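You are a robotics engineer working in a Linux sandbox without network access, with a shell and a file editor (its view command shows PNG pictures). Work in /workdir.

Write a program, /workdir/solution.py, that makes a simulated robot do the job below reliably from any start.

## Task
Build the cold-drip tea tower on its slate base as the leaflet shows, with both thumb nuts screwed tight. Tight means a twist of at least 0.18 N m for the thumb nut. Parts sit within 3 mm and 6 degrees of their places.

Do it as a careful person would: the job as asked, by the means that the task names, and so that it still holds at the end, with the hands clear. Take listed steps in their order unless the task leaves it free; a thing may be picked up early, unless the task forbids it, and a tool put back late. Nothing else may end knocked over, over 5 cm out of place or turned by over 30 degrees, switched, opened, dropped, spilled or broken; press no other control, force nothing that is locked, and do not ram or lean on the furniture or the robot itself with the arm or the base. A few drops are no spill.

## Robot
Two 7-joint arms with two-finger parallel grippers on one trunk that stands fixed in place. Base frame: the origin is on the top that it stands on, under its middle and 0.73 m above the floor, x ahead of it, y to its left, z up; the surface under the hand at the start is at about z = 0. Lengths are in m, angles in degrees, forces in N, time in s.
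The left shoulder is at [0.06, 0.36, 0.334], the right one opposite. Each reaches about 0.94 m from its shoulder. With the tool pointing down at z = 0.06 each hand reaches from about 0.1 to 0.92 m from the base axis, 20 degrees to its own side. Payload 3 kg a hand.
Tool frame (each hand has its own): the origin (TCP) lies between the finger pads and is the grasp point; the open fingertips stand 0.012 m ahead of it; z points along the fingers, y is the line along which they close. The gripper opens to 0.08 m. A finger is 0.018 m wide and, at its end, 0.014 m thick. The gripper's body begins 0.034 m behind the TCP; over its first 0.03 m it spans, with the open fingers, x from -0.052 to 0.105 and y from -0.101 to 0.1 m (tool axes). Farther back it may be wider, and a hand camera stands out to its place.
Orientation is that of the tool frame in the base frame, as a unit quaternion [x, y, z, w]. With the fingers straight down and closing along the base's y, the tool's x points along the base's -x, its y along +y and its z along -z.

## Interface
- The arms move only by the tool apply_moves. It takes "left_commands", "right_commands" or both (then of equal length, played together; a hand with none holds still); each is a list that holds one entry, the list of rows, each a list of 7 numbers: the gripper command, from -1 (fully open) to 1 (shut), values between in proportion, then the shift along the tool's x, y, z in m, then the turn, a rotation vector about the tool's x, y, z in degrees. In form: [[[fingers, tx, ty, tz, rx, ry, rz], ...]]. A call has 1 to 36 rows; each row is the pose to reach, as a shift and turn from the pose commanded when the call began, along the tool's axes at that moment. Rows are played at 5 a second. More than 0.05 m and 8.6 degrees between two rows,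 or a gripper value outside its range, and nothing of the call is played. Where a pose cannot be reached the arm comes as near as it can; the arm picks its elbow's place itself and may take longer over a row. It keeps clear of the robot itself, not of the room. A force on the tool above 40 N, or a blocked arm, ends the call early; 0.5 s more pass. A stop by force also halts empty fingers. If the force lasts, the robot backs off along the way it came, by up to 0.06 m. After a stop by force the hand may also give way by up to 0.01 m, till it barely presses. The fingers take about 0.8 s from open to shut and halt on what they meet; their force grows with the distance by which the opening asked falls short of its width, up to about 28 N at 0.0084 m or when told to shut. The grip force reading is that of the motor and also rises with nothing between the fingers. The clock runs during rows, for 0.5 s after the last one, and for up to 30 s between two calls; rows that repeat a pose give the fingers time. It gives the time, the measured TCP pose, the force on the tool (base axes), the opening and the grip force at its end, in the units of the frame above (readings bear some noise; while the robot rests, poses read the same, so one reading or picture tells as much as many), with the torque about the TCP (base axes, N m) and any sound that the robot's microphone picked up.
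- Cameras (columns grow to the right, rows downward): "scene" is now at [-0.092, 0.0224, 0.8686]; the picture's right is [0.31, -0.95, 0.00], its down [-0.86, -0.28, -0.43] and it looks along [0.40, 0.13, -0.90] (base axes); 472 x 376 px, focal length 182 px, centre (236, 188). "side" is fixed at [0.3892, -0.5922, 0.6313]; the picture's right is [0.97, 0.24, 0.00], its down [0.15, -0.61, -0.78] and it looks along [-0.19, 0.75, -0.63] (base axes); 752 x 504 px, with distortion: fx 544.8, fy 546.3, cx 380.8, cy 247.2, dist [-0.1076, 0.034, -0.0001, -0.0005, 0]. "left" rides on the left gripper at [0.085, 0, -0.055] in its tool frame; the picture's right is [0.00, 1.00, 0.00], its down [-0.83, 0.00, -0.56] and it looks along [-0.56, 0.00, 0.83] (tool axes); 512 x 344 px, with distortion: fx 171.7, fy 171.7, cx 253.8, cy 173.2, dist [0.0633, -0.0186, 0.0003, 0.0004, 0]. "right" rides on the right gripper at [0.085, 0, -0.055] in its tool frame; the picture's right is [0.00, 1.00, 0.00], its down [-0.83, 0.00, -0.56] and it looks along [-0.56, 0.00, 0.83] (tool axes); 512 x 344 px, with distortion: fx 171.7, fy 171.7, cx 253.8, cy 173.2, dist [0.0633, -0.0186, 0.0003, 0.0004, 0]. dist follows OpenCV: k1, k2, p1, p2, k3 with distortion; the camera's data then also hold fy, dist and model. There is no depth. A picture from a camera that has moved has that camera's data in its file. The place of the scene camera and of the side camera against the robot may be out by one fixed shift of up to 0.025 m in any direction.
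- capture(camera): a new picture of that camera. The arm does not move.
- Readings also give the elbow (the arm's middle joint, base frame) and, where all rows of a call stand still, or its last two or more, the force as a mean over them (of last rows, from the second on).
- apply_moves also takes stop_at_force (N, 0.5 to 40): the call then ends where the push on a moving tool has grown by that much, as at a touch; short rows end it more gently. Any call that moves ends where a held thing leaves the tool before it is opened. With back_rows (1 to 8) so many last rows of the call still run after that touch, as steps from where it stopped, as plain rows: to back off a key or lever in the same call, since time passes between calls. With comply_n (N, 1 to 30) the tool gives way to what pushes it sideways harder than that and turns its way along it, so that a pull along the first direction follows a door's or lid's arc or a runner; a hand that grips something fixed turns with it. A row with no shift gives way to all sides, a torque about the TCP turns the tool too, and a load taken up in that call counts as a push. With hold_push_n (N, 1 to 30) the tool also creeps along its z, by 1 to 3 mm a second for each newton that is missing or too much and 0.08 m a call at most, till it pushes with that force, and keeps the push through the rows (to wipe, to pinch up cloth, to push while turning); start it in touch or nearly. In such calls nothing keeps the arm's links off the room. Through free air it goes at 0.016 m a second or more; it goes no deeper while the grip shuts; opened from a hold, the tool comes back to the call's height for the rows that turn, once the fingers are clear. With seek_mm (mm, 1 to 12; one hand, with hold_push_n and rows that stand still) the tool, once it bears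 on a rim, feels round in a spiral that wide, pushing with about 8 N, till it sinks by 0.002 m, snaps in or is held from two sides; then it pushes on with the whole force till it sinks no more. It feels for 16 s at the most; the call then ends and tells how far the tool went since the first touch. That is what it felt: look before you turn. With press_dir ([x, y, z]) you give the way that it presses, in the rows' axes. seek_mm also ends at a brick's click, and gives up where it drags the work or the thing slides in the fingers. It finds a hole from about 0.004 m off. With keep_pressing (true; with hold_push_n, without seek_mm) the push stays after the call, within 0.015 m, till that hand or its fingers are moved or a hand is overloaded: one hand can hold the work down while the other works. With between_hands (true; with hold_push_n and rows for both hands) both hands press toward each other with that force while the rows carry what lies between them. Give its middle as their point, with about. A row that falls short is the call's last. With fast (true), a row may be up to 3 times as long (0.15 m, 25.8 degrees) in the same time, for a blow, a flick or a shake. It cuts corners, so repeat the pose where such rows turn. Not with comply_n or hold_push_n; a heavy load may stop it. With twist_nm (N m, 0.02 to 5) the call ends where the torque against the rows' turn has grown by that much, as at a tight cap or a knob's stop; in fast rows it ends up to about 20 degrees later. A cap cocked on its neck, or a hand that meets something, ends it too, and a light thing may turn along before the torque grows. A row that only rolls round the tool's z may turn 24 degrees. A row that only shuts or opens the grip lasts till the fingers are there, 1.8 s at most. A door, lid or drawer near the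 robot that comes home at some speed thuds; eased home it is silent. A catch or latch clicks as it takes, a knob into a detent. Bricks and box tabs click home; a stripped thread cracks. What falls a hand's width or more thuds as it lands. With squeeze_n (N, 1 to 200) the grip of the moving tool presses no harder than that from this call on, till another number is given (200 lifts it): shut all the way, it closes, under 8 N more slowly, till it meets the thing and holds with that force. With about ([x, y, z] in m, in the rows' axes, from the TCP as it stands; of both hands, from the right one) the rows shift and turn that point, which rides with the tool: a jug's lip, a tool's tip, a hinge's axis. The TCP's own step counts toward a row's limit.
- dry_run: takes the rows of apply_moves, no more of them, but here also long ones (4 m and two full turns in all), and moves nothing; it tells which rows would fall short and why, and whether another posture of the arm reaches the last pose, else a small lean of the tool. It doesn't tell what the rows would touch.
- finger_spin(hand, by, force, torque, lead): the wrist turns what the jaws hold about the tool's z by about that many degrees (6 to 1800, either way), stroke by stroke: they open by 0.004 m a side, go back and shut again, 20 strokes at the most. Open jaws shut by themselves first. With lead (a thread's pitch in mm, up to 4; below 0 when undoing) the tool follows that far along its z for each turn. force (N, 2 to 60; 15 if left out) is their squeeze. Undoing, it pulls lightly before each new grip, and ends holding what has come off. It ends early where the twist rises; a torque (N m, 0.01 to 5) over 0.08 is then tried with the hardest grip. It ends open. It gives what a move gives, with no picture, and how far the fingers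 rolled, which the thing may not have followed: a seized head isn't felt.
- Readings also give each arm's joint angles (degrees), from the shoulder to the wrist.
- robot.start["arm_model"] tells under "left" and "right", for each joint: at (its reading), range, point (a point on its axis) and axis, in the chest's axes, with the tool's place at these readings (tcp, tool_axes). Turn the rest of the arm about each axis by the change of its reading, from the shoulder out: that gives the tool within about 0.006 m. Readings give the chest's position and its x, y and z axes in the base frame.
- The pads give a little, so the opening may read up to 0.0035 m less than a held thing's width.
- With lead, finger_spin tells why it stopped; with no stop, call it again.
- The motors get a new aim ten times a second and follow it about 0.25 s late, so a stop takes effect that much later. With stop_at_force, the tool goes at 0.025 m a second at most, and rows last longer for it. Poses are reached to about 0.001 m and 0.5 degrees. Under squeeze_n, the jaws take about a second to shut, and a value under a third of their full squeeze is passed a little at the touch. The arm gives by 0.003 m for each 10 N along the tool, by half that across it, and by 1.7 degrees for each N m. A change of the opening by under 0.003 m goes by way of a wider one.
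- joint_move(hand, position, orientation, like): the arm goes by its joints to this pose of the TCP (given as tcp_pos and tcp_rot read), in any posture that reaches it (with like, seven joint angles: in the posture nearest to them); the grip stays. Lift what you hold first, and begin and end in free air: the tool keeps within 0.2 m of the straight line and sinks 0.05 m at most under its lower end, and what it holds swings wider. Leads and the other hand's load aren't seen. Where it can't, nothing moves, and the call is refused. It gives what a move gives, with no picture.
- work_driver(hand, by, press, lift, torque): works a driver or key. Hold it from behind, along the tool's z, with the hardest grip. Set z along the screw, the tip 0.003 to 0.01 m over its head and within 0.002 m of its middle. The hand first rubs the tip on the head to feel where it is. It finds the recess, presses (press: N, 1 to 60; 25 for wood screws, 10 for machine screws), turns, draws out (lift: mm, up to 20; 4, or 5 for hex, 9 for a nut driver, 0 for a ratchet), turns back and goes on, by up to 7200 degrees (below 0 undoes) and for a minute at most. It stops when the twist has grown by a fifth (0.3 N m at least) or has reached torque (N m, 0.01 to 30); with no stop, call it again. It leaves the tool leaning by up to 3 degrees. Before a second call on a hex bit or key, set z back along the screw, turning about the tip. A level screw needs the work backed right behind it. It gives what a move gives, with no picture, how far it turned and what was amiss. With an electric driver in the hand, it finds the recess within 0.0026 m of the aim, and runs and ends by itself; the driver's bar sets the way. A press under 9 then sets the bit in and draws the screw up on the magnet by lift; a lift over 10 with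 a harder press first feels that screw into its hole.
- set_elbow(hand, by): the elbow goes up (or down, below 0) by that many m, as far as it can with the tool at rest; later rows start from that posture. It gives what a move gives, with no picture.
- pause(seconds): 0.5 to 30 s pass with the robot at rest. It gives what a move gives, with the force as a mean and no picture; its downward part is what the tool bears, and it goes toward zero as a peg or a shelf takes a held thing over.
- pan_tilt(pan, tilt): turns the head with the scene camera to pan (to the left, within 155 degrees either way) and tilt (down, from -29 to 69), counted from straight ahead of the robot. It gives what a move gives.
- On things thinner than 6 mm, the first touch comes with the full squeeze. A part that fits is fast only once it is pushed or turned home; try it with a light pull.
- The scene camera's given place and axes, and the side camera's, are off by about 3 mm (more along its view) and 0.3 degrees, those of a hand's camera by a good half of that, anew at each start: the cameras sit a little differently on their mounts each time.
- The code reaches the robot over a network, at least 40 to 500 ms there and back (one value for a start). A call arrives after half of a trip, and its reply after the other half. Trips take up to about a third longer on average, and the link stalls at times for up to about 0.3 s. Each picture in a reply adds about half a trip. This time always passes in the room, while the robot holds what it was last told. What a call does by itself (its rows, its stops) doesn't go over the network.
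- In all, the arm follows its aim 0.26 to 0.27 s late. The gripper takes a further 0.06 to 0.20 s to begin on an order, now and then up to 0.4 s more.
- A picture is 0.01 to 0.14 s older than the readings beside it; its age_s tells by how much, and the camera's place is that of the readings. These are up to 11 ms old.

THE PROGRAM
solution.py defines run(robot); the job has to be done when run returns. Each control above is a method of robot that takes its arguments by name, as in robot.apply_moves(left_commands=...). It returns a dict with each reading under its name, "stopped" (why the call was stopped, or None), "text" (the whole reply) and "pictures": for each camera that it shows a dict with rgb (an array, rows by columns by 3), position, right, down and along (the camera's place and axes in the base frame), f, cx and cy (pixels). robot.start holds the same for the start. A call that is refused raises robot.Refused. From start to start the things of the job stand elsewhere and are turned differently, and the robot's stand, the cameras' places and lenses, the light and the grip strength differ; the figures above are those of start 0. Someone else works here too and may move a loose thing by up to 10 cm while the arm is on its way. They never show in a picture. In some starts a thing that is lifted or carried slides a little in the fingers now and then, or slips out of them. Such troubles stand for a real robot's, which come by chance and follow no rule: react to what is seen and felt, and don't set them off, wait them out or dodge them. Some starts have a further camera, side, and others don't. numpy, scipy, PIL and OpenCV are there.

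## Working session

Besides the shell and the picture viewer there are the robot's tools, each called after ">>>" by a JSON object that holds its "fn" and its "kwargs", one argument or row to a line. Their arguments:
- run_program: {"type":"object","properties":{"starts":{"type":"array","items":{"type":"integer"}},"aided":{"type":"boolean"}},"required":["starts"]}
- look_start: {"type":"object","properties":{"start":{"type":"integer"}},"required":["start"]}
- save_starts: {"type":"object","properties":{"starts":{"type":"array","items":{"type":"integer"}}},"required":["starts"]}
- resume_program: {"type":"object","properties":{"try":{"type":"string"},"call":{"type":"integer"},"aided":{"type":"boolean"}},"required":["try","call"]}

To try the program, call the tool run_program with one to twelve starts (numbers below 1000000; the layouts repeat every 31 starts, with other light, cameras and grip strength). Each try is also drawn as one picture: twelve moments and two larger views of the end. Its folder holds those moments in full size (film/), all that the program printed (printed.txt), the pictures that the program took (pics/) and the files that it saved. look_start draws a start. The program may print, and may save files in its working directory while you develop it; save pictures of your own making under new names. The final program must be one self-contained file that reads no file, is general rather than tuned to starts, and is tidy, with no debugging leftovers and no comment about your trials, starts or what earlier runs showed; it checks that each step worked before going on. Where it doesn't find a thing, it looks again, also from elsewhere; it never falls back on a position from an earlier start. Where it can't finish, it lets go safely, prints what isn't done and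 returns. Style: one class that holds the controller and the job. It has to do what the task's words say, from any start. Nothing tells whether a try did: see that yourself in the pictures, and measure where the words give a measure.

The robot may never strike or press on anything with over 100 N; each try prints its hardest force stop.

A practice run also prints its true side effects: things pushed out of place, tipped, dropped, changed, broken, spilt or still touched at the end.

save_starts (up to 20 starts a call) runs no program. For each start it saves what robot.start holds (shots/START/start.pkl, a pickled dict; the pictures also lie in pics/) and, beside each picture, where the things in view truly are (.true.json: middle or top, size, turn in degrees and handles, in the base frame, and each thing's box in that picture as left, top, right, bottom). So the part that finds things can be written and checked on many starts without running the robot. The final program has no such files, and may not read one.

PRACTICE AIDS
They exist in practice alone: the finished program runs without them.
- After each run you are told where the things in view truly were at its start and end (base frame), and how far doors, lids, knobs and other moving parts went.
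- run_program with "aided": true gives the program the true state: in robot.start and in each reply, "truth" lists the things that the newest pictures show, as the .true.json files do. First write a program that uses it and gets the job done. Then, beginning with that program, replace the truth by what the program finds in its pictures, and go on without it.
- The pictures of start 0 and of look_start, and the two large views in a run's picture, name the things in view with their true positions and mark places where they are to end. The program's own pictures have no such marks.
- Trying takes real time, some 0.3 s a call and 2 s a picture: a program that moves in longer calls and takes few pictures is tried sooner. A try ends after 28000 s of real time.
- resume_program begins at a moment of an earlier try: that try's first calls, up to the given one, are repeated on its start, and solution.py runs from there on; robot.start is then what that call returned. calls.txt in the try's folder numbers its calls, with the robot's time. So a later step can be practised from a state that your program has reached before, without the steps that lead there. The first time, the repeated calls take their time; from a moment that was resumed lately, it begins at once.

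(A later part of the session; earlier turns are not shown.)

```bash
cd /workdir && cat src/h_main.py
```

```text
    # ------------------------------------------------------------------ the nuts

    def stroke(self, hand, step):
        """The yaw from which the hand can turn furthest clockwise on a nut, and how far."""
        seat = self.seat(step[1])
        yaws = self.bearing(hand, seat) - 45 * SIDE[hand] + np.arange(130, -131, -10)
        good = self.merits(hand, step[0], np.zeros(3), yaws, 0, seat, (NUT_GRIP, 0.2), self.around_seat(hand, None, step)) > 0.9
        bounds = np.flatnonzero(np.diff(np.r_[0, good, 0])).reshape(-1, 2)
        first, end = bounds[np.argmax(np.diff(bounds))] if len(bounds) else (0, 1)
        return yaws[first], min(yaws[first] - yaws[end - 1], 170)

    def roll(self, hand, angle, pace, goal=None, **options):
        """Turns the tool clockwise about its own axis, or back; returns why it was stopped, or None."""
        point, rot = self.order[hand]
        shift = 0 if goal is None else goal - point
        shares = np.linspace(0, 1, int(abs(angle) / pace) + 2)[1:]
        return self.play(hand, [(point + t * shift, rot @ self.turn("z", np.radians(t * angle))) for t in shares], **options)

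    def wind_back(self, hand, point, yaw):
        """Rolls the open fingers back round the nut for the next stroke."""
        self.opening[hand] = 0.04
        self.roll(hand, -((yaw - self.yaw_and_lean(self.order[hand][1])[0] + 60) % 360 - 60), 22, point)

    def tighten(self, hand, point, yaw):
        """Twists the nut with the hardest grip; returns whether the wrist felt it resist well over what is asked."""
        for twist in (0.36, 0.27):
            self.wind_back(hand, point, yaw)
            self.grip(hand, 0, squeeze_n=200)
            if abs(self.state[hand + "_grip_width"] - PARTS["thumb nut"][3]) > 0.004:
                raise RuntimeError("the fingers did not close on the thumb nut")
            stopped = self.roll(hand, 40, 2, twist_nm=twist)
            self.grip(hand, 0.04)
            self.note("tighten", twist, stopped)
            if stopped and "torque grew" in stopped:
                return True
        return False

    def screw(self, step, last):
        """Runs a nut that sits on its rod down stroke by stroke, and tightens it."""
        strokes = {hand: self.stroke(hand, step) for hand in HANDS}
        hand = max(HANDS, key=lambda hand: strokes[hand][1] + 60 * (hand == last))
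        yaw, span = strokes[hand]
        if span < 30:
            raise RuntimeError("there is no room to turn the thumb nut")
        self.use(hand)
        self.opening[hand] = 0.046
        self.travel(hand, np.array([*self.seat(step[1])[:2], 0.19]), yaw)
        view = self.view(hand)
        self.find_base([view])
        if not self.shows(step, [view]):
            self.confirm([])
            return
        self.settle(hand, np.array([*self.seat(step[1])[:2], 0.17]), self.attitude(yaw))
        if self.sink(hand, NUT_GRIP, 0.003):
            raise RuntimeError("the fingers met something beside the thumb nut")
        point, turned = np.array([*self.seat(step[1])[:2], NUT_GRIP]), 0
        while turned < 4000:
            reply = self.call("finger_spin", hand=hand, by=float(span), lead=LEAD, force=10, torque=0.25)
            turned += reply.get("fingers rolled", 0)
            self.order[hand] = self.pose(hand)
            if "nothing" in str(reply["stopped"]):
                raise RuntimeError("the fingers lost the thumb nut")
            # The fingers swing round the nut's axis, so it lies about halfway between the ends of a stroke.
            point[:2] = (point[:2] + self.pose(hand)[0][:2]) / 2
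            if (reply["stopped"] or turned > 2400) and self.tighten(hand, point, yaw):
                self.built[-1] = (*step[:3], NUT_TIGHT)
                self.note("turned", turned)
                self.rise(hand, 0.06)
                self.note("placed", self.view(hand))
                return
            turned += 30 * bool(reply["stopped"])
            self.wind_back(hand, point, yaw)
        raise RuntimeError("the thumb nut did not get tight")

    # ------------------------------------------------------------------ the job

    def shows(self, step, views):
        """Whether the pictures show a step's part on its seat."""
        kind, along, _, foot = step
        place = self.standing(self.seat(along), foot)
        seen, met = self.fit(SHAPES[kind], place, views, np.array([.001, .001, .002 if kind == "thumb nut" else .001, 0, 0, 0]))
        self.note("shows", kind, met, 1000 * (seen[0] - place[0]))
        return met > 0.3 and np.linalg.norm((seen[0] - place[0])[:2]) < 0.003

    def confirm(self, views):
        """Checks that the last part is on its seat, also from other sides; if it isn't, its step is open again."""
        kind, along, _, foot = step = self.built[-1]
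        if views and self.shows(step, views):
            return
        for view in self.close_views(np.array([*self.seat(along)[:2], foot + PARTS[kind][1]]), 0.13):
            self.find_base([view])
            if self.shows(step, [view]):
                return
        self.built.pop()
        self.upset.add(kind)
        raise RuntimeError(f"the {kind} is not to be seen on its seat")

    def add(self, step):
        """Takes a part to its seat, or to a handier spot on the table; returns the hand that did it."""
        kind = step[0]
        if self.missing(kind):
            # A part that has slipped and is nowhere on the table may have dropped into its seat.
            self.built.append(step)
            return self.confirm([])
        part = min((part for part in self.loose if part["kind"] == kind),
                   key=lambda part: np.linalg.norm(part["spot"][:2] - self.seat(step[1])[:2]))
        if part["unsure"]:
            self.examine(part)
        plan = self.plan(part, step)
        if plan is None:
            part, plan = self.make_room(part)
        hand = plan["hand"]
        self.note("plan", step, part, plan)
        if not self.pick(part, plan):
            return hand
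        if plan["relay"]:
            self.set_down(plan["relay"])
            return hand
        self.insert(plan, step)
        self.release(hand)
        self.forget(part)
        self.built.append(step)
        self.rise(hand, max(0.06, 0.17 - self.pose(hand)[0][2]))
        view = self.view(hand)
        self.note("placed", view)
        # The filter is hidden in the chamber, so the depth at which it was felt to rest is its check.
        if kind != "filter":
            self.confirm([view])
        return hand

    def loose_nut(self):
        return bool(self.built) and self.built[-1][0] == "thumb nut" and self.built[-1][3] > NUT_TIGHT

    def let_go(self):
        """Puts what is held back where it was taken from, and takes the open hands up."""
        if self.held:
            plan, part = self.held["plan"], self.held["part"]
            self.rise(plan["hand"], max(0.16 - self.foot(plan["hand"]), 0))
            self.set_down(dict(plan, spot=part["spot"], tilt=part["tilt"], yaw=plan["pick_yaw"]))
            part["unsure"] = True
        for hand in HANDS:
            if self.opening[hand] == 0:
                self.release(hand)
            self.rise(hand, max(0.34 - self.pose(hand)[0][2], 0))

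    def take_bearings(self):
        """Frees the hands and looks over the table; the first time, it also learns how the cameras sit."""
        self.let_go()
        self.survey()
        for hand in reversed(HANDS):
            if not self.mount[hand].any():
                self.calibrate(hand)

    def build(self):
        """Works through the leaflet's steps, and starts over from a fresh look after each setback."""
        hand, setbacks, shaken = None, [], True
        for _ in range(80):
            try:
                if shaken:
                    self.take_bearings()
                    shaken = False
                if self.loose_nut():
                    self.screw(self.built[-1], hand)
                elif len(self.built) < len(STEPS):
                    hand = self.add(STEPS[len(self.built)])
                else:
                    return
            except (RuntimeError, self.robot.Refused) as trouble:
                print("Setback:", trouble)
                self.note("setback", trouble)
                setbacks.append(len(self.built))
                shaken = True
                if setbacks.count(len(self.built)) > 6:
                    return

    def withdraw(self):
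        """Leaves with empty hands, well clear of the tower."""
        for action in (self.let_go, lambda: self.park("left"), lambda: self.park("right")):
            try:
                action()
            except (RuntimeError, self.robot.Refused) as trouble:
                print("Setback:", trouble)

    def run(self):
        self.build()
        self.withdraw()
        undone = ["tighten the thumb nut"] * self.loose_nut() + [f"fit the {step[0]}" for step in STEPS[len(self.built):]]
        print("Not done: " + ", ".join(undone) if undone else "The tower is built and both thumb nuts are tight.")
```

```bash
cd /workdir && cat src/f_world.py
```

```text
    # ------------------------------------------------------------------ what stands where

    def standing(self, spot, foot=0.0):
        """The place (origin, axes) of an upright thing at a spot (x, y, yaw)."""
        return np.array([spot[0], spot[1], foot]), self.turn("z", np.radians(spot[2]))

    def resting(self, kind, tilt, spot):
        """The place of a part that rests on the table at a tilt, with its middle over a spot."""
        axes = self.turn("z", np.radians(spot[2])) @ self.turn("y", np.radians(tilt))
        return np.array([*spot[:2], self.waist(kind, tilt)]) - PARTS[kind][1] / 2 * axes[:, 2], axes

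    @staticmethod
    def waist(kind, tilt):
        """The height of a resting part's middle."""
        return RESTS[kind][tilt][0] / 1000 if tilt else PARTS[kind][1] / 2

    def spot_of(self, place):
        return np.array([*place[0][:2], self.yaw_and_lean(place[1])[0]])

    def seat(self, along):
        """The spot that lies so far along the base from its middle."""
        return self.base + along * self.turn("z", np.radians(self.base[2]))[:, 0]

    def bulk(self, kind, spot, foot=0.0, tilt=0):
        radius, height = PARTS[kind][:2]
        if tilt % 180:
            return [(*spot, max(height / 2, radius), radius, 0, foot, foot + self.waist(kind, tilt) + radius)]
        return [(*spot, 0, 0, radius, foot, foot + height)] + [(*spot, .07, 0, .017, foot, foot + height)] * (kind == "yoke")

    def fixtures(self):
        """The wall, the next table, the leaflet as a stack of slabs, and the base with all that is on it."""
        solids = [(0.3, -1.1, 0, 0.6, 0.5, 0, 0, 0.2), (1.29 if self.leaflet is None else self.leaflet[0] + 0.62, 0, 0, 0.5, 2, 0, 0, 2)]
        if self.leaflet is None:
            return solids + [(.64 + .28 * z, .1, 0, .15 - .28 * z, .45, 0, 0, z + .0265) for z in np.arange(.1, .26, .0265)]
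        x, y, yaw = self.leaflet
        solids += [(x + .28 * z, y, yaw, .0965 - .28 * z, .22, 0, 0, z + .0265) for z in np.arange(0, .26, .0265)]
        if self.base is not None:
            solids += [(*self.base, .1, .06, 0, 0, .02)] + [(*self.seat(along), 0, 0, .004, 0, .139) for along in (-.07, .07)]
            for kind, along, _, foot in self.built:
                solids += self.bulk(kind, self.seat(along), foot)
        return solids

    def clutter(self, *but):
        return [solid for part in self.loose if not any(part is other for other in but)
                for solid in self.bulk(part["kind"], part["spot"], 0, part["tilt"])]

    def taken(self, *but):
        """Where a loose part cannot be: the room of all other things."""
        hidden = [(*self.leaflet + (.15, 0, 0), .2, .21, 0, 0, .1), (-.05, 0, 0, .05, 0, .075, 0, .1)]
        return self.stand() + self.fixtures() + self.clutter(*but) + hidden

    def missing(self, kind):
        """How many parts of a kind are neither built in nor known to be on the table."""
        return sum(step[0] == kind for step in STEPS[len(self.built):]) - sum(part["kind"] == kind for part in self.loose)

    def forget(self, part):
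        self.loose = [other for other in self.loose if other is not part]

    def lose(self, part, how):
        """Leaves it to the next survey to find a part that may have fallen over."""
        self.forget(part)
        self.upset.add(part["kind"])
        raise RuntimeError(f"the {part['kind']} {how}")

    def parking(self, hand):
        point = np.array([-0.05, 0.78 * SIDE[hand], 0.36])
        return point, self.bearing(hand, point)

    def surroundings(self, hand, *but):
        """All that the hand could meet while the other one is parked."""
        other = HANDS[hand == "left"]
        point, yaw = self.parking(other)
        parked = self.posture(other, point[None], np.array([yaw]), np.zeros(1))[0]
        return self.robot_solids(hand, parked) + self.fixtures() + self.clutter(*but)

    # ------------------------------------------------------------------ getting about

    def give_up(self, hand, point, rot, why):
        """Keeps later plans away from a pose that the hand could not get to."""
        self.barred.append((hand, point, rot))
        raise RuntimeError(f"the {hand} hand did not get through: {why}")

    def straighten(self, hand):
        """Brings the elbow back upright in small steps, with the tool at rest."""
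        point, rot = self.order[hand]
        yaw, lean = self.yaw_and_lean(rot)
        goal, room = self.posture(hand, point[None], np.array([yaw]), np.array([lean]))
        steps = max(int(np.abs(goal[0] - self.joints(hand)).max() / 0.7 + 0.5), 1) if room[0] > 0 else 0
        for like in np.degrees(np.linspace(self.joints(hand), goal[0], steps + 1)[1:]):
            try:
                self.call("joint_move", hand=hand, position=point.tolist(), like=like.tolist(),
                          orientation=Rotation.from_matrix(rot).as_quat().tolist())
            except self.robot.Refused:
                break
        if self.gap(self.pose(hand), self.order[hand]) > 0.0025:
            self.order[hand] = self.pose(hand)
        self.check_grip(hand)

    def travel(self, hand, point, yaw, lean=0.0):
        """Goes to the pose over the top of anything that may stand on the table."""
        ceiling = 0.14 if self.base is None else 0.08
        solids = self.robot_solids(hand) + self.fixtures() + [(.3, .1, 0, .45, .6, 0, 0, ceiling)]
        for _ in range(2):
            way = self.route(hand, point, yaw, lean, solids)
            stopped = self.play(hand, way + way[-1:] * 2) if way else "no way"
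            if stopped not in (None, "no way", "not there"):
                raise RuntimeError(f"the {hand} hand was held up: {stopped}")
            if not stopped:
                self.order[hand] = way[-1]
            self.straighten(hand)
            if not stopped:
                return
        self.give_up(hand, point, self.attitude(yaw, lean), stopped)

    def park(self, hand):
        point, yaw = self.parking(hand)
        if np.linalg.norm(self.pose(hand)[0] - point) > 0.03:
            self.travel(hand, point, yaw)

    def use(self, hand):
        self.park(HANDS[hand == "left"])

    def settle(self, hand, point, rot):
        """Goes straight to the pose."""
        for _ in range(2):
            stopped = self.slide(hand, point, rot, 0.015)
            if stopped not in (None, "not there"):
                raise RuntimeError(f"the {hand} hand was held up: {stopped}")
            if self.gap(self.pose(hand), (point, rot)) < 0.0025:
                return
        self.give_up(hand, point, rot, "not there")

    def rise(self, hand, by):
        stopped = by and self.slide(hand, self.order[hand][0] + by * UP, step=0.015)
        if stopped and stopped != "not there":
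            raise RuntimeError(f"the {hand} hand was held up: {stopped}")

    def grip(self, hand, opening, **options):
        self.opening[hand] = opening
        self.play(hand, [self.order[hand]], **options)

    # ------------------------------------------------------------------ looking

    def view(self, hand):
        picture = self.call("capture", camera=hand)["pictures"][hand]
        return self.develop(hand, picture, self.pose(hand), self.state[hand + "_grip_width"])

    def view_from(self, hand, eye, yaw, lean, target):
        """A list with a picture of the target, from as near to the asked place as the arm can go; empty if it can't."""
        out, swing, leans = (grid.ravel() for grid in np.meshgrid(np.arange(-.15, .16, .05), np.arange(-60, 61, 20),
                                                                  (0, 10, 22, 34, 46)))
        eyes = eye + np.outer(out, self.turn("z", np.radians(self.bearing(hand, eye)))[:, 0])
        rots = self.attitude(yaw + swing, leans)
        points = eyes - rots @ CAMERA[0]
        rays = (target - eyes) / np.linalg.norm(target - eyes, axis=1, keepdims=True)
        aside = np.degrees(np.arccos(np.clip((rays * (rots @ CAMERA[1])).sum(1), -1, 1)))
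        joints, room = self.posture(hand, points, yaw + swing, leans)
        gaps = self.clearance(hand, joints, self.surroundings(hand), 0.08)
        cost = 300 * np.abs(out) + 0.5 * np.abs(swing) + 0.3 * np.abs(leans - lean) + 2 * np.maximum(aside - 26, 0)
        cost[(room < 5) | (gaps < 0.03) | (aside > 40)] = np.inf
        best = np.argmin(cost)
        if np.isinf(cost[best]):
            return []
        self.use(hand)
        self.opening[hand] = 0.08
        dip = max(0.125 - points[best, 2], 0)
        try:
            self.travel(hand, points[best] + dip * UP, yaw + swing[best], leans[best])
        except RuntimeError:
            return []
        self.rise(hand, -dip)
        view = self.view(hand)
        self.rise(hand, dip)
        return [view]

    def overview(self, hand, shift=0.0):
        views = []
        for x, y, yaw in SURVEY[hand]:
            views += self.view_from(hand, np.array([x - shift, y + shift, 0.42]), yaw + 500 * shift, 34, np.array([x, y, 0]))
        return views

    def close_views(self, target, height):
        """Two pictures of a point from different sides and from that height over it, or else from higher up."""
        views = []
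        hands = sorted(HANDS, key=lambda hand: abs(np.linalg.norm((target - SHOULDER[hand])[:2]) - 0.5))
        for z, hand, swing in ((height + more, hand, swing) for more in (0, 0.04, 0.1) for hand in hands for swing in (-50, 50)):
            if len(views) < 2:
                yaw = self.bearing(hand, target) + swing
                views += self.view_from(hand, target + self.turn("z", np.radians(yaw)) @ (-0.35 * z, 0, z), yaw, 10, target)
        return views

    def take_stock(self, views):
        """Looks for the leaflet, the base and the parts that are missing; returns whether all are now known."""
        if self.leaflet is None:
            score, spot = self.search(SIGNS["leaflet"], views, (.45, .8, -.35, .55))[0]
            if score < 0.4:
                return False
            self.leaflet = spot
        if self.base is None:
            score, spot = self.search(SIGNS["base"], views, TABLE, self.stand() + self.fixtures())[0]
            if score < 0.5:
                return False
            self.base = self.spot_of(self.fit(SHAPES["base"], self.standing(spot), views, FLAT * 5)[0])
        for kind in PARTS:
            decoys = [(*spot, 0, 0, 0.01, 0, 0.01) for what, spot in self.decoys if what == kind]
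            for _ in range(self.missing(kind)):
                tilts = [0] + [tilt for tilt in RESTS.get(kind, ()) if kind in self.upset and (kind, tilt) in SIGNS]
                score, spot, tilt = max(((*self.search(self.looks(SIGNS, kind, tilt), views, TABLE, self.taken() + decoys)[0], tilt)
                                         for tilt in tilts), key=lambda item: item[0])
                self.note("stock", kind, tilt, score, spot)
                if score > 0.4:
                    self.loose.append(dict(kind=kind, spot=spot, tilt=tilt, unsure=kind in self.upset))
        return not any(self.missing(kind) for kind in PARTS)

    @staticmethod
    def looks(table, kind, tilt):
        return table.get((kind, tilt), table[kind])

    def survey(self):
        """Looks over the table, and again from elsewhere while something is missing."""
        views = []
        for shift in (0, 0.06, -0.06):
            for hand in HANDS:
                views += self.overview(hand, shift)
            if views and self.take_stock(views):
                return
            self.decoys = self.decoys if shift == 0 else []
            self.upset |= {kind for kind in PARTS if shift and self.missing(kind)}
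        if self.base is None:
            raise RuntimeError("the slate base and the leaflet were not both found")

    def calibrate(self, hand):
        """Learns how the hand's camera sits on its mount, from pictures of the base out of three directions."""
        views, middle = [], np.array([*self.base[:2], 0.02])
        for swing, height, lean in ((-90, 0.28, 10), (0, 0.22, 0), (90, 0.28, 10)):
            yaw = self.bearing(hand, middle) + swing
            views += self.view_from(hand, middle + self.turn("z", np.radians(yaw)) @ (-0.04, 0, height), yaw, lean, middle)
        if views:
            self.find_base(views)
            place, _ = self.fit(SHAPES["base"], self.standing(self.base), views, FLAT + STEADY, calibrate=True)
            self.base = self.spot_of(place)

    def tower(self):
        """The shape of the base with all that is on it."""
        shape = {colour: list(drums) for colour, drums in SHAPES["base"].items()}
        for kind, along, _, level in self.built:
            for colour, drums in SHAPES[kind].items():
                shape.setdefault(colour, []).extend(np.add(drums, 1000 * np.array([along, 0, 0, 0, level, level])))
        return shape

    def past_load(self, view):
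        """The view without what the held part hides."""
        if not self.held:
            return view
        origin, axes = self.joined(view["tool"], self.held["place"])
        free = view["free"].copy()
        for *_, half_x, half_y, radius, foot, top in self.bulk(self.held["part"]["kind"], np.zeros(3)):
            corners = np.vstack([self.loop(0, half_x, half_y, radius + 0.001, 40) + z * UP for z in (foot, top)])
            cv2.fillConvexPoly(free, cv2.convexHull(np.round(self.project(view, origin + corners @ axes.T)).astype(np.int32)), 0)
        return dict(view, free=free)

    def find_base(self, views):
        """Brings the base's spot up to date, also if it has been moved."""
        shape, views = self.tower(), [self.past_load(view) for view in views]
        place, met = self.fit(shape, self.standing(self.base), views, FLAT)
        if met < 0.3:
            x, y, yaw = self.base
            spot = self.search(SIGNS["base"], views, (x - .13, x + .13, y - .13, y + .13))[0][1]
            spot[2] = yaw + (spot[2] - yaw + 90) % 180 - 90
            other, better = self.fit(shape, self.standing(spot), views, FLAT * 5, (9, 5, 2.5, 2))
            if better > met + 0.1:
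                place, met = other, better
        self.note("basemet", met)
        if met < 0.15:
            raise RuntimeError("the base is not where it was")
        self.base = self.spot_of(place)

    def match(self, kind, tilt, spot, views):
        """Fits a part that rests at a tilt near a spot; returns the share of its outline that is met, and its spot."""
        middle, slack = PARTS[kind][1] / 2 * UP, FLAT * (2, 2, 0, 0, 0, 8 if tilt else 2)
        (origin, axes), met = self.fit(self.looks(SHAPES, kind, tilt), self.resting(kind, tilt, spot), views, slack,
                                       pivot=middle, level=True)
        return met, self.spot_of((origin + axes @ middle, axes))

    def find(self, part, views):
        """Brings a loose part's spot up to date; returns whether the pictures show it."""
        kind, tilt, (x, y, yaw) = part["kind"], part["tilt"], part["spot"]
        for reach in (0.012, 0.13):
            found = self.search(self.looks(SIGNS, kind, tilt), views, (x - reach, x + reach, y - reach, y + reach), self.taken(part))
            fits = []
            for score, spot in found + [(0, part["spot"].copy())]:
                spot[2] = yaw + (spot[2] - yaw + 90) % 180 - 90 if kind == "yoke" else yaw
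                fits.append((*self.match(kind, tilt, spot, views), score))
            met, spot, score = max(fits, key=lambda item: item[0] + 0.1 * item[2])
            self.note("seen", kind, reach, met, score)
            if met > (0.25 if score > 0.35 else 0.35 if np.hypot(spot[0] - x, spot[1] - y) < 0.006 else 0.5):
                part["spot"] = spot
                return True
        return False

    def how_it_lies(self, part, views):
        """The best fit of a part at any tilt, as (merit, tilt, spot)."""
        kind, (x, y, _) = part["kind"], part["spot"]
        fits = [(0, 0, part["spot"])]
        for tilt in (0, *RESTS.get(kind, ())):
            signs = self.looks(SIGNS, kind, tilt)
            for score, spot in self.search(signs, views, (x - .07, x + .07, y - .07, y + .07), self.taken(part),
                                           4 if len(signs[1]) > 1 else 1):
                for yaw in range(0, 360, 30) if tilt % 180 and len(signs[1]) == 1 else spot[2:]:
                    met, fitted = self.match(kind, tilt, (*spot[:2], yaw), views)
                    self.note("lies", kind, tilt, met, score, fitted)
                    fits.append((met * score, tilt, fitted))
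        merit, tilt, spot = max(fits, key=lambda item: item[0])
        if kind == "thumb nut" and tilt != 90:
            # Its outline is much the same either way up, but upside down it shows its dark hole.
            rings = np.array([self.loop(0, 0, 0, radius, 16) + (*spot[:2], PARTS[kind][1]) for radius in (0.003, 0.0072)])
            inner, outer = np.prod([self.sample(view["rgb"], self.project(view, rings)).mean((1, 2)) for view in views], axis=0)
            self.note("hole", (inner / outer) ** (1 / len(views)))
            tilt = 180 if inner < 0.58 ** len(views) * outer else 0
        return merit, tilt, spot

    def examine(self, part):
        """Looks closely at a part that may have fallen over."""
        views = self.close_views(np.array([*part["spot"][:2], 0.02]), 0.08 + PARTS[part["kind"]][1])
        if views:
            merit, tilt, spot = self.how_it_lies(part, views)
            if merit < 0.15:
                self.decoys.append((part["kind"], part["spot"]))
                self.lose(part, "is not where it seemed to be")
            part.update(tilt=tilt, spot=spot, unsure=False)
```

```bash
cd /workdir && cat src/e_vision.py; cat dev/harness.py; cat dev/res.sh dev/res2.sh dev/lg.sh dev/sb.sh dev/ed.py dev/build.sh
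```

```text
    # ------------------------------------------------------------------ pictures

    def project(self, view, points, mount=None):
        """Pixels of points in the base frame, allowing for how the camera sits on its mount."""
        mount = self.mount[view["hand"]] if mount is None else mount
        axes = cv2.Rodrigues(mount[3:])[0] @ np.array([view["right"], view["down"], view["along"]])
        local = (points @ axes.T - (axes @ view["position"] + mount[:3])).astype(points.dtype)
        depth = np.maximum(local[..., 2], 1e-4)
        x, y = local[..., 0] / depth, local[..., 1] / depth
        k1, k2, p1, p2, _ = map(float, view["dist"])
        square = np.minimum(x * x + y * y, 4.4)
        scale = 1 + square * (k1 + k2 * square) + 2 * np.clip(p1 * y + p2 * x, -0.01, 0.01)
        return np.stack([(x * scale + p2 * square) * view["f"] + view["cx"] - 0.5,
                         (y * scale + p1 * square) * view["fy"] + view["cy"] - 0.5], -1)

    @staticmethod
    def sample(image, pixels):
        """The image's values at an (n, m, 2) array of pixels; zero outside it."""
        return cv2.remap(image, np.clip(pixels, -9, 9999).astype(np.float32), None, cv2.INTER_LINEAR)

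    def develop(self, hand, picture, tool, opening):
        """Adds to a picture what the hand leaves free of it and how well each pixel matches each colour."""
        view = dict(picture, hand=hand, tool=tool, rgb=picture["rgb"].astype(np.float32))
        free = np.ones(view["rgb"].shape[:2], np.float32)
        for corners in HAND_HULLS:
            for side in (-1, 1):
                local = np.array([(x * half, side * (y + opening / 2), z) for half, y, z in corners for x in (-1, 1)])
                pixels = self.project(view, tool[0] + local @ tool[1].T)
                cv2.fillConvexPoly(free, cv2.convexHull(np.round(pixels).astype(np.int32)), 0)
        free[int(self.project(view, tool[0] + tool[1] @ PALM_EDGE)[1]):] = 0
        view["free"] = cv2.erode(free, np.ones((3, 3)), borderValue=0)

        logs = np.log(cv2.GaussianBlur(view["rgb"], (0, 0), 0.6) + 6)
        tints = np.dstack([logs[..., 0] - logs[..., 1], logs[..., 2] - logs[..., 1], logs.mean(2)])
        spots = self.project(view, np.stack(np.meshgrid(np.arange(0, .56, .005), np.arange(-.42, .62, .005), 0.0), -1)[:, :, 0])
        ground = self.sample(tints, spots)[self.sample(view["free"], spots) > 0.9]
        greenish = ground[(ground[:, 0] < -0.03) & (ground[:, 1] < -0.06)]
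        tints -= np.median(greenish if len(greenish) > 50 else ground, axis=0)
        groove = cv2.morphologyEx(tints[..., 2], cv2.MORPH_BLACKHAT, np.ones((23, 23)))
        bare = (np.abs(tints[..., 0] - 0.01) < 0.06) & (np.abs(tints[..., 1] + 0.06) < 0.12) & (groove < 0.2) & (free > 0)
        bare = cv2.erode(bare.astype(np.float32), np.ones((3, 3)))[..., None]
        table = cv2.stackBlur(bare * tints, (61, 61)) / (cv2.stackBlur(bare, (61, 61))[..., None] + 0.01)
        red, blue, light = np.moveaxis(tints - table, 2, 0)

        def above(values, low, high):
            return np.clip((values - low) / (high - low), 0, 1)

        neutral = above(blue + 0.5 * red, 0.07, 0.15) * above(red, -0.03, 0.03) * above(red, 0.27, 0.2)
        colours = {
            "wood": above(red, 0.15, 0.3) * above(red + 0.5 * blue, 0.04, 0.14),
            "brass": above(blue, -0.12, -0.3) * above(red, 0.06, 0.14) * above(red + 0.5 * blue, 0.22, 0.12),
            "cork": above(red, 0.07, 0.15) * above(blue, 0.06, 0) * above(blue, -0.45, -0.3) * above(red, 0.42, 0.32),
            "green": above(red, -0.06, -0.2) * above(blue, 0.04, -0.02),
            "blue": above(blue - red, 0.12, 0.3) * above(red, 0.03, -0.03) * above(blue, 0.02, 0.1),
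            "grey": neutral * above(light, 0.1, -0.1),
            "white": neutral * above(light, 0, 0.2),
            "pale": above(red, 0.04, 0.09) * above(red, 0.3, 0.22) * above(blue, -0.06, 0),
            "dark": above(groove, 0.1, 0.6),
            "table": above(np.abs(red), 0.11, 0.06) * above(blue, 0.1, 0.05) * above(blue, -0.3, -0.2),
        }
        colours["solid"] = np.maximum(colours["grey"], np.maximum(colours["brass"], above(light, -0.7, -1.1)))
        view["colours"] = {name: (image * view["free"]).astype(np.float32) for name, image in colours.items()}
        return view

    def likeness(self, loops, views, spots):
        """How much the pictures look like a thing's loops at each of the spots (x, y, yaw)."""
        cos, sin = (f(np.radians(spots[:, 2:])).astype(np.float32) for f in (np.cos, np.sin))
        product, shown = np.ones((len(views), len(spots))), np.ones((len(views), len(spots)))
        for colour, share, *sizes in loops:
            x, half_x, half_y, radius, height = np.array(sizes[:5]) / 1000
            loop = self.loop(0, half_x, half_y, radius, int(6 + 250 * (radius + half_x + half_y)))
            loop = (loop @ self.turn("y", np.radians(sum(sizes[5:]))).T + (x, 0, height)).astype(np.float32)
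            points = np.empty((len(spots), len(loop), 3), np.float32)
            points[..., 0] = spots[:, :1] + cos * loop[:, 0] - sin * loop[:, 1]
            points[..., 1] = spots[:, 1:2] + sin * loop[:, 0] + cos * loop[:, 1]
            points[..., 2] = loop[:, 2]
            for i, view in enumerate(views):
                pixels = self.project(view, points)
                free = self.sample(view["free"], pixels).sum(1)
                mean = self.sample(view["colours"][colour], pixels).sum(1) / (free + 1e-3)
                product[i] *= np.clip(mean / share + (share < 0), 0.04, 1)
                shown[i] = np.minimum(shown[i], (free / len(loop)) ** 2)
        return (np.sqrt(product) * shown).sum(0) / (shown.sum(0) + 0.15)

    def search(self, signs, views, window, avoid=(), count=1):
        """The likeliest spots for a thing in a window (left, right, low y, high y), as (likeness, spot)."""
        step, yaws, loops = signs
        step /= 1000
        grid = np.stack(np.meshgrid(np.arange(window[0], window[1], step), np.arange(window[2], window[3], step), yaws), -1)
        spots = grid.reshape(-1, 3)
        spots = spots[self.distance(spots * (1, 1, 0) + 0.005 * UP, avoid) > 0.008]
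        if not len(spots):
            return []
        # The first loop alone weeds out most spots.
        for tested in (loops[:1], loops):
            scores = np.concatenate([self.likeness(tested, views, part) for part in np.array_split(spots, len(spots) // 3000 + 1)])
            kept = scores >= min(0.25, 0.9 * scores.max())
            spots, scores = spots[kept], scores[kept]
        fine = np.linspace(-1, 1, 7)
        nudges = np.stack(np.meshgrid(fine * step, fine * step, fine * (yaws[1] - yaws[0]) if yaws[1:] else 0), -1).reshape(-1, 3)
        found = []
        for _ in range(count + 3):
            near = spots[np.argmax(scores)] + nudges
            values = self.likeness(loops, views, near)
            spot = np.average(near, axis=0, weights=np.exp(60 * (values - values.max())))
            found.append((values.max(), spot))
            scores[np.linalg.norm(spots[:, :2] - spot[:2], axis=1) < 0.027] = 0
        return sorted(found, key=lambda item: -item[0])[:count]

    # ------------------------------------------------------------------ outlines

    @staticmethod
    def loop(x, half_x, half_y, radius, count):
        """Evenly spaced points round a rectangle with rounded corners, in the plane z = 0."""
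        angle = np.linspace(0.001, 2 * np.pi + 0.001, 241)
        normal = np.column_stack([np.cos(angle), np.sin(angle), 0 * angle])
        path = np.sign(normal) * (half_x, half_y, 0) + radius * normal + (x, 0, 0)
        length = np.r_[0, np.cumsum(np.linalg.norm(np.diff(path, axis=0), axis=1))]
        return np.column_stack([np.interp((np.arange(count) + 0.3) / count * length[-1], length, c) for c in path.T])

    @staticmethod
    def covered(drums, eye, points, before=False):
        """Whether the rays from the eye through the points meet the drums; with before, ahead of the points."""
        feet, tops = drums[:, 4], drums[:, 5]
        levels = np.concatenate([feet + 1e-6, tops - 1e-6, np.arange(feet.min() + 1e-4, tops.max(), 0.0025)])
        rays = points - eye
        # Each ray is tried at those levels, and where it passes nearest to the axis.
        shares = np.column_stack([(levels - eye[2]) / rays[:, 2:], -rays[:, :2] @ eye[:2] / (rays[:, :2] ** 2).sum(1)])
        xs, ys, zs = (eye[i] + rays[:, i:i + 1] * shares for i in range(3))
        inside = np.zeros(shares.shape, bool)
        for x, half_x, half_y, radius, foot, top in drums[np.argsort(drums[:, 3] < 0, kind="stable")]:
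            span = (zs > foot) & (zs < top)
            gap = np.hypot(np.maximum(np.abs(xs[span] - x) - half_x, 0), np.maximum(np.abs(ys[span]) - half_y, 0))
            inside[span] = inside[span] | (gap <= radius) if radius >= 0 else inside[span] & (gap > -radius)
        return (inside & (shares < (0.992 if before else np.inf))).any(1)

    def outline(self, drums, eye):
        """Points on the outline of the drums as seen from the eye, and their outward directions."""
        points, tangents = [], []
        for x, half_x, half_y, radius, foot, top in drums:
            radius = abs(radius)
            rim = self.loop(x, half_x, half_y, radius, int(30 + 1500 * radius + 1000 * (half_x + half_y)))
            along = np.roll(rim, 1, axis=0) - np.roll(rim, -1, axis=0)
            for z in (foot, top):
                points.append(rim + z * UP)
                tangents.append(along)
            away = np.hypot(eye[0] - x, eye[1])
            if away > radius and not half_x:
                heights = np.arange(foot + 0.002, top, 0.003)
                for angle in np.arctan2(eye[1], eye[0] - x) + np.arccos(radius / away) * np.array([-1, 1]):
                    points.append(np.outer(heights, UP) + (x + radius * np.cos(angle), radius * np.sin(angle), 0))
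                    tangents.append(np.tile(UP, (len(heights), 1)))
        points = np.vstack(points)
        across = np.cross(np.vstack(tangents), points - eye)
        across /= np.linalg.norm(across, axis=1, keepdims=True)
        sign = self.covered(drums, eye, points - 3e-4 * across) * 1.0 - self.covered(drums, eye, points + 3e-4 * across)
        return points[sign != 0], (across * sign[:, None])[sign != 0]

    def edges(self, shape, place, view, reach):
        """For the outline of a shape at a place: its points, the edge pixels found near them, normals and weights."""
        steps = np.arange(-reach - 3, reach + 3.1, 0.5)
        eye = place[1].T @ (view["position"] - place[0])
        found = [np.zeros((0, 8))]
        for colour, drums in shape.items():
            points, across = self.outline(np.array(drums) / 1000, eye)
            # The slate's lower edges are lost in its shadow.
            shown = (points[:, 2] > 0.019) | (colour != "grey")
            for other in shape:
                if other not in (colour, "dark"):
                    shown &= ~self.covered(np.array(shape[other]) / 1000, eye, points, before=True)
            if not shown.any():
                continue
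            points, across = points[shown], across[shown]
            pixels = self.project(view, place[0] + points @ place[1].T)
            normals = self.project(view, place[0] + (points + 1e-4 * across) @ place[1].T) - pixels
            normals /= np.linalg.norm(normals, axis=1, keepdims=True) + 1e-9
            lines = pixels[:, None] + steps[:, None] * normals[:, None]
            rgb, match, free = (self.sample(image, lines) for image in (view["rgb"], view["colours"][colour], view["free"]))
            slope = np.linalg.norm(rgb[:, 4:-2] - rgb[:, 2:-4], axis=2) / (rgb.mean((1, 2))[:, None] + 30)
            gate = np.clip(match[:, :-6] - match[:, 6:], 0, 1) * (np.minimum(free[:, :-6], free[:, 6:]) > 0.9)
            offsets = steps[3:-3]
            best = np.argmax(np.minimum(slope, 0.5) * gate * np.exp(-0.5 * (offsets / reach) ** 2), axis=1)
            offset = offsets[best]
            for _ in range(3):
                pull = slope ** 3 * np.exp(-0.5 * ((offsets - offset[:, None]) / 0.9) ** 2) + 1e-12
                offset = pull @ offsets / pull.sum(1)
            each = np.arange(len(best))
            weight = np.minimum(2 * gate[each, best], 1) * np.minimum(slope[each, best] / 0.15, 1)
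            seen = free[:, len(steps) // 2] > 0.9
            found.append(np.column_stack([points, pixels + offset[:, None] * normals, normals, weight])[seen])
        return np.vstack(found)

    def fit(self, shape, place, views, slack, reaches=(5, 2.5, 2), pivot=np.zeros(3), level=False, calibrate=False):
        """Moves a shape, within the slack of each of its six freedoms, till its outline lies on the pictures' edges.

        Returns the place and the share of the outline that was met.  The freedoms count along the shape's own axes,
        or with level along the base frame's.  With calibrate, the cameras' mounts move too.
        """
        spread = np.concatenate([slack, [0.5, 0.5], np.tile(MOUNT_SLACK, 2) * calibrate])
        change = np.zeros(len(spread))

        def shifted(change):
            shift, spin = change[:6].reshape(2, 3) @ (place[1] if level else np.eye(3))
            turn = cv2.Rodrigues(spin)[0]
            return self.joined(place, (shift + pivot - turn @ pivot, turn))

        def misses(change, edges):
            origin, axes = shifted(change)
            parts = []
            for view, edge in zip(views, edges):
                i = HANDS.index(view["hand"])
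                pixels = self.project(view, origin + edge[:, :3] @ axes.T, self.mount[view["hand"]] + change[8 + 6 * i:14 + 6 * i])
                parts.append(((edge[:, 3:5] - pixels) * edge[:, 5:7]).sum(1) - change[6 + i])
            return np.concatenate(parts)

        loose = np.flatnonzero(spread)
        mounts = dict(self.mount)
        for reach in reaches:
            self.mount = {hand: mounts[hand] + change[8 + 6 * i:14 + 6 * i] for i, hand in enumerate(HANDS)}
            edges = [self.edges(shape, shifted(change), view, reach) for view in views]
            self.mount = mounts
            weights = np.concatenate([edge[:, 7] for edge in edges])
            miss = misses(change, edges)
            slopes = np.column_stack([miss - misses(change + 0.01 * spread * (np.arange(len(spread)) == i), edges)
                                      for i in loose]) * 100
            step = np.zeros(len(loose))
            for width in np.geomspace(reach, 0.35 * reach, 5):
                trust = weights / (1 + ((miss - slopes @ step) / width) ** 2) ** 2
                step = np.linalg.solve((slopes.T * trust) @ slopes + np.eye(len(loose)),
                                       (slopes.T * trust) @ miss - change[loose] / spread[loose])
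            change[loose] += step * spread[loose]
        self.mount = {hand: mounts[hand] + change[8 + 6 * i:14 + 6 * i] for i, hand in enumerate(HANDS)}
        met = weights * (np.abs(miss - slopes @ step) < 1)
        return shifted(change), met.sum() / max(len(met), 30)

import pickle, time, contextlib, traceback, base64
NAME = {'slate base': 'base', 'globe lid': 'lid'}
def mm(v): return np.round(np.array(v, float) * 1000, 1).tolist()
class Dev(TeaTower):
    KEEP = ('opening', 'load', 'mount', 'leaflet', 'base', 'loose', 'built', 'held', 'barred', 'decoys', 'upset')
    def __init__(s, robot):
        super().__init__(robot); s.shots = []; s.n = 0; s.marks = {}; s.tag = ''; s.seen = {}; s.f = open('log.txt', 'w', buffering=1)
    def say(s, *a): print(f"{s.n:4d} {s.state['t']:6.1f}", *a, file=s.f)
    def call(s, control, **a):
        r = super().call(control, **a); s.n += 1
        if control in ('capture',): return r
        h = a.get('hand') or ('left' if 'left_commands' in a else 'right' if 'right_commands' in a else None)
        if h is None: s.say(control, a, r.get('left_mean force'), r.get('right_mean force')); return r
        st = s.state; p, R = s.pose(h); rows = a.get(h + '_commands', [[]])[0]
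        opts = {k: v for k, v in a.items() if 'commands' not in k and k not in ('hand', 'position', 'orientation', 'like')}
        extra = {k: v for k, v in r.items() if k not in s.robot.start and 'joints allow' not in k and 'mean force' not in k and not k.startswith('stopped')}
        s.say('   ', h[0], control if not rows else f'{len(rows)}r', opts or '', 'p', mm(p), np.round(s.yaw_and_lean(R), 1).tolist(), 'F', st[h + '_force'], 'T', st[h + '_ft_torque'],
              'w', st[h + '_grip_width'], st[h + '_gripper_force'], 'q', np.round(st[h + '_joint angles']).astype(int).tolist(), (r['stopped'] or '')[:95], extra or '')
        return r
    def play(s, hand, poses, **o):
        r = super().play(hand, poses, **o)
        if not r: s.say('MISS', len(poses), mm(s.pose(hand)[0] - poses[-1][0]), np.round(Rotation.from_matrix(s.pose(hand)[1] @ poses[-1][1].T).as_rotvec(degrees=True), 2).tolist())
        return r
    def view(s, hand):
        v = super().view(hand); d = dict(s.state['pictures'][hand])
        who = [f.name for f in traceback.extract_stack()[-5:-1]]
        d.update(cam=hand, tag=who[-1], who=who, truth=s.state.get('truth'), n=s.n, t=s.state['t'], step=len(s.built), rgb=cv2.imencode('.png', d['rgb'])[1],
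                 belief=pickle.loads(pickle.dumps({k: getattr(s, k) for k in s.KEEP})))
        for t in d['truth'] or []: s.seen[t['name'], t['tilt'] > 3] = t
        for h in HANDS: d[h + '_pose'] = s.pose(h); d[h + '_w'] = s.state[h + '_grip_width']
        s.say('PIC', len(s.shots), hand, d['tag']); s.shots.append(d); return v
    def true(s, kind, near):
        ts = [t for t in s.state.get('truth') or [] if NAME.get(t['name'], t['name']) == kind]
        return min(ts, key=lambda t: np.linalg.norm(np.array(t['centre'][:2]) - near[:2])) if ts else None
    def err(s, kind, spot):
        t = s.true(kind, spot)
        if t is None: return ''
        return f"err {mm(spot[:2] - t['centre'][:2])}" + (f" {(spot[2] - t['yaw'] + 90) % 180 - 90:.1f}" if kind in ('base', 'yoke') else '') + f" z {t['foot_top_z']} tilt {t['tilt']}"
    def find_base(s, views):
        super().find_base(views); s.say('BASE', np.round(s.base, 4).tolist(), s.err('base', s.base))
    def find(s, part, views):
        old = part['spot'].copy(); r = super().find(part, views); s.say('FIND', part['kind'], r, 'moved', mm(part['spot'][:2] - old[:2]), s.err(part['kind'], part['spot'])); return r
    def take_stock(s, views):
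        r = super().take_stock(views); s.say('STOCK missing', r, 'leaflet', s.leaflet, 'base', s.base, [(p['kind'], mm(p['spot'][:2]), p['tilt']) for p in s.loose]); return r
    def calibrate(s, hand):
        super().calibrate(hand); s.say('CAL', hand, mm(s.mount[hand]), s.err('base', s.base))
    def examine(s, part):
        super().examine(part); s.say('EXAMINED', part['kind'], part['tilt'], part['spot'], s.err(part['kind'], part['spot']))
    def mark(s, name):
        s.marks[s.n] = pickle.dumps({k: getattr(s, k) for k in s.KEEP}); s.say('MARK', name)
    def add(s, step):
        s.mark(f'===== {step}'); return super().add(step)
    def take_bearings(s):
        s.mark('recover'); s.seen = {}; super().take_bearings(); s.say('TRUTH', [(t['name'], t['centre'], t['tilt']) for t in s.seen.values() if t['tilt'] > 3])
    def screw(s, *a):
        s.mark('screw'); return super().screw(*a)
    def note(s, what, *a):
        if what == 'plan':
            p = a[2]; s.say('PLAN', p['hand'], 'lean', p['lean'], 'yaws', p['pick_yaw'], p.get('put_yaw'), 'relay', p['relay'] and [p['relay'][k] for k in ('spot', 'tilt', 'lean', 'yaw')], 'at', mm(a[1]['spot'][:2]), a[1]['tilt'])
        elif what == 'hold':
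            k = s.held['part']['kind']; pl = s.joined(s.pose(s.held['hand']), s.held['place']); mid = pl[0] + pl[1][:, 2] * PARTS[k][1] / 2
            t = s.true(k, mid)
            s.say('HOLD', k, 'met %.2f' % a[0], 'change', mm(a[1][0]), np.round(Rotation.from_matrix(a[1][1]).as_rotvec(degrees=True), 1).tolist(),
                  t and f"err {mm(mid - t['centre'])} tilt {t['tilt']}")
        elif what == 'placed':
            k, along, _, rest = s.built[-1]; t = s.true(k, s.seat(along)); b = s.true('base', s.base)
            if t and b:
                u = np.array([np.cos(np.radians(b['yaw'])), np.sin(np.radians(b['yaw']))]); u *= np.sign(u @ s.turn('z', np.radians(s.base[2]))[:2, 0])
                s.say('PLACED', k, mm(np.array(t['centre'][:2]) - b['centre'][:2] - along * u), t['foot_top_z'], 'tilt', t['tilt'], 'yaw', t['yaw'], b['yaw'])
        else: s.say(what.upper(), *[np.round(x, 4) if isinstance(x, (float, np.ndarray)) else x for x in a])
    def main(s): s.run()
def run(robot):
    np.set_printoptions(suppress=True, linewidth=200, precision=4)
    s = Main(robot); t0 = time.process_time()
    if STATE: s.__dict__.update(pickle.loads(base64.b64decode(STATE)))
    try: s.main()
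    except Exception as e: s.say('EXC', traceback.format_exc()); print('EXC', repr(e))
    print('built', len(s.built), 'cpu', round(time.process_time() - t0))
    pickle.dump(s.shots, open('shots.pkl', 'wb')); pickle.dump(s.marks, open('marks.pkl', 'wb'))
STATE = None
Main = Dev
#!/bin/bash
# res.sh run mark main.py : build with the state of that mark
cd /workdir; python3 - "$@" <<'P'
import sys,pickle,base64
m=pickle.load(open(f'/workdir/runs/{sys.argv[1]}/marks.pkl','rb')); print(sorted(m))
open('/workdir/tmp/state.py','w').write(f"STATE = {base64.b64encode(m[int(sys.argv[2])])!r}\n")
P
shift 2; dev/build.sh dev/harness.py "$@" tmp/state.py
#!/bin/bash
# res2.sh run main.py : build with the belief of that run's last picture
cd /workdir; python3 - "$@" <<'Q'
import sys,pickle,base64
b=pickle.load(open(f'/workdir/runs/{sys.argv[1]}/shots.pkl','rb'))[-1]['belief']
open('/workdir/tmp/state.py','w').write(f"STATE = {base64.b64encode(pickle.dumps(b))!r}\n")
Q
shift 1; dev/build.sh dev/harness.py "$@" tmp/state.py
#!/bin/bash
# lg.sh run from to : compact log
sed -E "s/ T \[[^]]*\]//; s/'stop_at_force'/saf/; s/, the force on the tool changed.*/ TOUCH/; s/\{'(left|right) hand out of reach, approached as far as the arm can'/{OOR/; s/, /,/g" /workdir/runs/$1/log.txt | awk -v a=${2:-0} -v b=${3:-99999} '($1+0>=a && $1+0<=b && $1 ~ /^[0-9]+$/) || ($1 !~ /^[0-9]+$/ && b==99999)' | grep -v -E " PIC | MISS " | cut -c1-${W:-190}
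#!/bin/bash
# sb.sh run k [before] : the calls before the k-th setback
n=$(grep "SETBACK" /workdir/runs/$1/log.txt | sed -n $2p | awk '{print $1}')
W=${W:-250} /workdir/dev/lg.sh $1 $((n-${3:-4})) $n | grep -v -E "LIES|MARK|SHOWS|PLACED" | sed -E 's/ F \[[^]]*\] w [0-9.]+ [0-9.]+//; s/stopped in row ([0-9]+).*/STOP \1/'; echo
def sub(p,a,b):
    p='/workdir/'+p; s=open(p).read(); assert s.count(a)==1,(p,a,s.count(a)); open(p,'w').write(s.replace(a,b))
def method(p,name,text):
    """replace the method of that name (with its decorator) by text"""
    import re
    p='/workdir/'+p; s=open(p).read(); m=re.search(r'(    @staticmethod\n)?    def '+name+r'\(',s); assert m,name
    n=re.search(r'\n\n(?=    (def |@|# ---)|\n*def |\n*\Z)',s[m.end():]); e=m.end()+n.start() if n else len(s)-1
    t=text.strip('\n')
    open(p,'w').write(s[:m.start()]+t+s[e:] if t else s[:m.start()]+s[e+2:])
#!/bin/bash
cd /workdir; cat src/[a-z]_*.py "$@" > solution.py
```

```bash
cd /workdir && ls; ls tries 2>/dev/null | tail -40; cat tmp/oor.py; cat tmp/ins.py; cat dev/m_drop.py; cat dev/m_ins.py
```

```text
dev
pics
runs
shots
solution.py
src
start0
tmp
import sys,re,glob,ast; sys.path.insert(0,'dev')
from vis import *
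T=new(); seen=set()
for f in sorted(glob.glob(f'runs/{sys.argv[1]}/log.txt')):
    q={}
    for l in open(f):
        m=re.search(r'^ *(\d+) .*? ([lr]) (\S+) .*p (\[[^]]*\]) (\[[^]]*\]).* w ([\d.]+) .* q (\[[^]]*\])',l)
        if not m: continue
        h='left' if m[2]=='l' else 'right'; q[h]=np.radians(eval(m[7]))
        w=re.search(r"row (\d+): the arm would meet ([^;]*); short by ([\d.]+)",l)
        if not w: continue
        key=(f,h,tuple(np.round(eval(m[4]),-1)))
        if key in seen: continue
        seen.add(key)
        yaw,lean=eval(m[5]); p=np.array(eval(m[4]))/1000
        j,_=T.solve(h,q[h][None],p[None],T.attitude(yaw,lean)[None],3)
        o=M.HANDS[h=='left']; oj=q.get(o,np.zeros(7))[None]
        c,r=T.balls(h,j,float(m[6])); c=c[0]
        st=T.stand(); G=np.array([T.distance(c[4:],[s])-r[4:] for s in st]); si,bi=np.unravel_index(G.argmin(),G.shape)
        co,ro=T.balls(o,oj,.08); D=np.linalg.norm(c[:,None]-co[0][None],axis=2)-r[:,None]-ro[None]; a,b=np.unravel_index(D.argmin(),D.shape)
        mast=G[:16].min(); mb=np.unravel_index(G[:16].argmin(),G[:16].shape)
        print(f.split('/')[1],m[1],h[0],m[3],m[4],m[5],w[2][4:],w[3],f'| stand {G.min()*1000:.0f} s{si} b{bi+4} | mast {mast*1000:.0f} s{mb[0]} b{mb[1]+4}| other {D.min()*1000:.0f} b{a} o{b}')
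for i,s in enumerate(T.stand()): print(i,np.round(s,3).tolist(),end='; ')
print(); print(list(enumerate(M.ARM_BALLS))[:18], len(M.ARM_BALLS))
import sys,glob,re,collections
st=collections.defaultdict(list)
for f in sorted(glob.glob(f'runs/{sys.argv[1]}/log.txt')):
    kind=None; cur=[]
    for l in open(f):
        m=re.search(r"MARK ===== \('([a-z ]+)'",l)
        if m or 'MARK recover' in l or 'MARK screw' in l:
            if cur: st[kind].append((f.split('/')[1][9:],cur))
            cur=[]
            if m: kind=m[1]
        m=re.search(r"LOWERED (\S+)",l)
        if m: cur.append(round(float(m[1])*1000))
    if cur: st[kind].append((f.split('/')[1][9:],cur))
for k,v in st.items():
    print(k,len(v),'first try',sum(len(c)==1 for _,c in v))
    for r,c in v:
        if len(c)>1: print('    ',r,c)
class Main(Dev):
    def main(s):
        for hand in HANDS: s.rise(hand, max(0.36 - s.pose(hand)[0][2], 0))
        s.survey()
        for hand in reversed(HANDS): s.calibrate(hand)
        rng=np.random.default_rng(int(abs(s.base[0])*1e4))
        for part in sorted(s.loose,key=lambda p:p['spot'][1]):
            if part['kind']=='yoke': continue
            try:
                for _ in range(2):
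                    best=None
                    for h in HANDS:
                        S=s.surroundings(h,part)
                        for lean in (0,-15,-25):
                            hold=s.holds(part['kind'],lean)[0]
                            a=s.merits(h,part['kind'],hold[0],hold[1],lean,part['spot'],(0,LIFT),S)
                            b=s.merits(h,part['kind'],hold[0],hold[1],lean+70,part['spot'],(.11-hold[0][2],LIFT+.02),S)
                            m=np.minimum(a,b); i=m.argmax()
                            if best is None or m[i]>best[0]+.05: best=(m[i],dict(hand=h,lean=lean,hold=hold,pick_yaw=hold[1][i],put_yaw=0,relay=None))
                    if best[0]<.3: raise RuntimeError('no room')
                    plan=best[1]; h=plan['hand']
                    if s.pick(part,plan): break
                p=s.order[h][0]; R=s.attitude(part['spot'][2]+plan['pick_yaw'],plan['lean']+70)
                s.slide(h,p,R); s.slide(h,[*p[:2],.11],R); s.release(h); s.say('DROP',part['kind'],s.state.get('heard')); s.rise(h,.1); s.view(h)
            except RuntimeError as e: s.say('SKIP',part['kind'],e); s.held=None; s.load={h:None for h in HANDS}
        for hand in HANDS: s.overview(hand)
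        th={}
        for d in s.shots[-6:]:
            for t in d['truth']: th[t['name'],tuple(np.round(t['centre'],2))]=t
        for t in sorted(th.values(),key=lambda t:t['centre'][1]):
            s.say('T',t['name'],t['centre'],t['tilt'],t['yaw'],t['foot_top_z'])
            if t['tilt']>3:
                c=np.array(t['centre']); h='left' if c[1]<.1 and c[0]<.3 or c[1]>.1 and c[0]>.35 else 'right'
                for hh,off in ((.2,.04),(.2,.12)):
                    y=s.bearing(h,c)+rng.uniform(-60,60)
                    s.view_from(h,c*(1,1,0)+s.turn('z',np.radians(y))@(-off,0,hh),y,20 if off<.1 else 0,c)
class Main(Dev):
    def main(s):
        step=STEPS[len(s.built)]; kind,along,entry,rest=step
        part=min([p for p in s.loose if p['kind']==kind],key=lambda p:np.linalg.norm(p['spot'][:2]-s.seat(along)[:2]))
        plan=s.plan(part,step); h=plan['hand']; s.pick(part,plan); s.insert(plan,step); s.say('IN',s.state['text'][:600])
        for off,opts in [((0,1.5),{}),((0,1.5),dict(comply_n=2)),((0,-1.5),dict(comply_n=2)),((1.5,0),dict(comply_n=2)),((0,2),dict(comply_n=1))]:
            s.slide(h,s.order[h][0]+(entry-.012-s.foot(h))*UP,step=.005); s.carry(h,s.seat(along),entry-.012)
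            v=s.view(h); s.find_base([v]); s.check_hold(v); s.carry(h,s.seat(along)+(off[0]/1000,off[1]/1000,0),entry-.012)
            s.say('TRY',off,opts)
            s.slide(h,s.order[h][0]+(rest+.006-s.foot(h))*UP,step=.004,stop_at_force=10,**opts)
            v=s.view(h); s.find_base([v]); s.check_hold(v)
```

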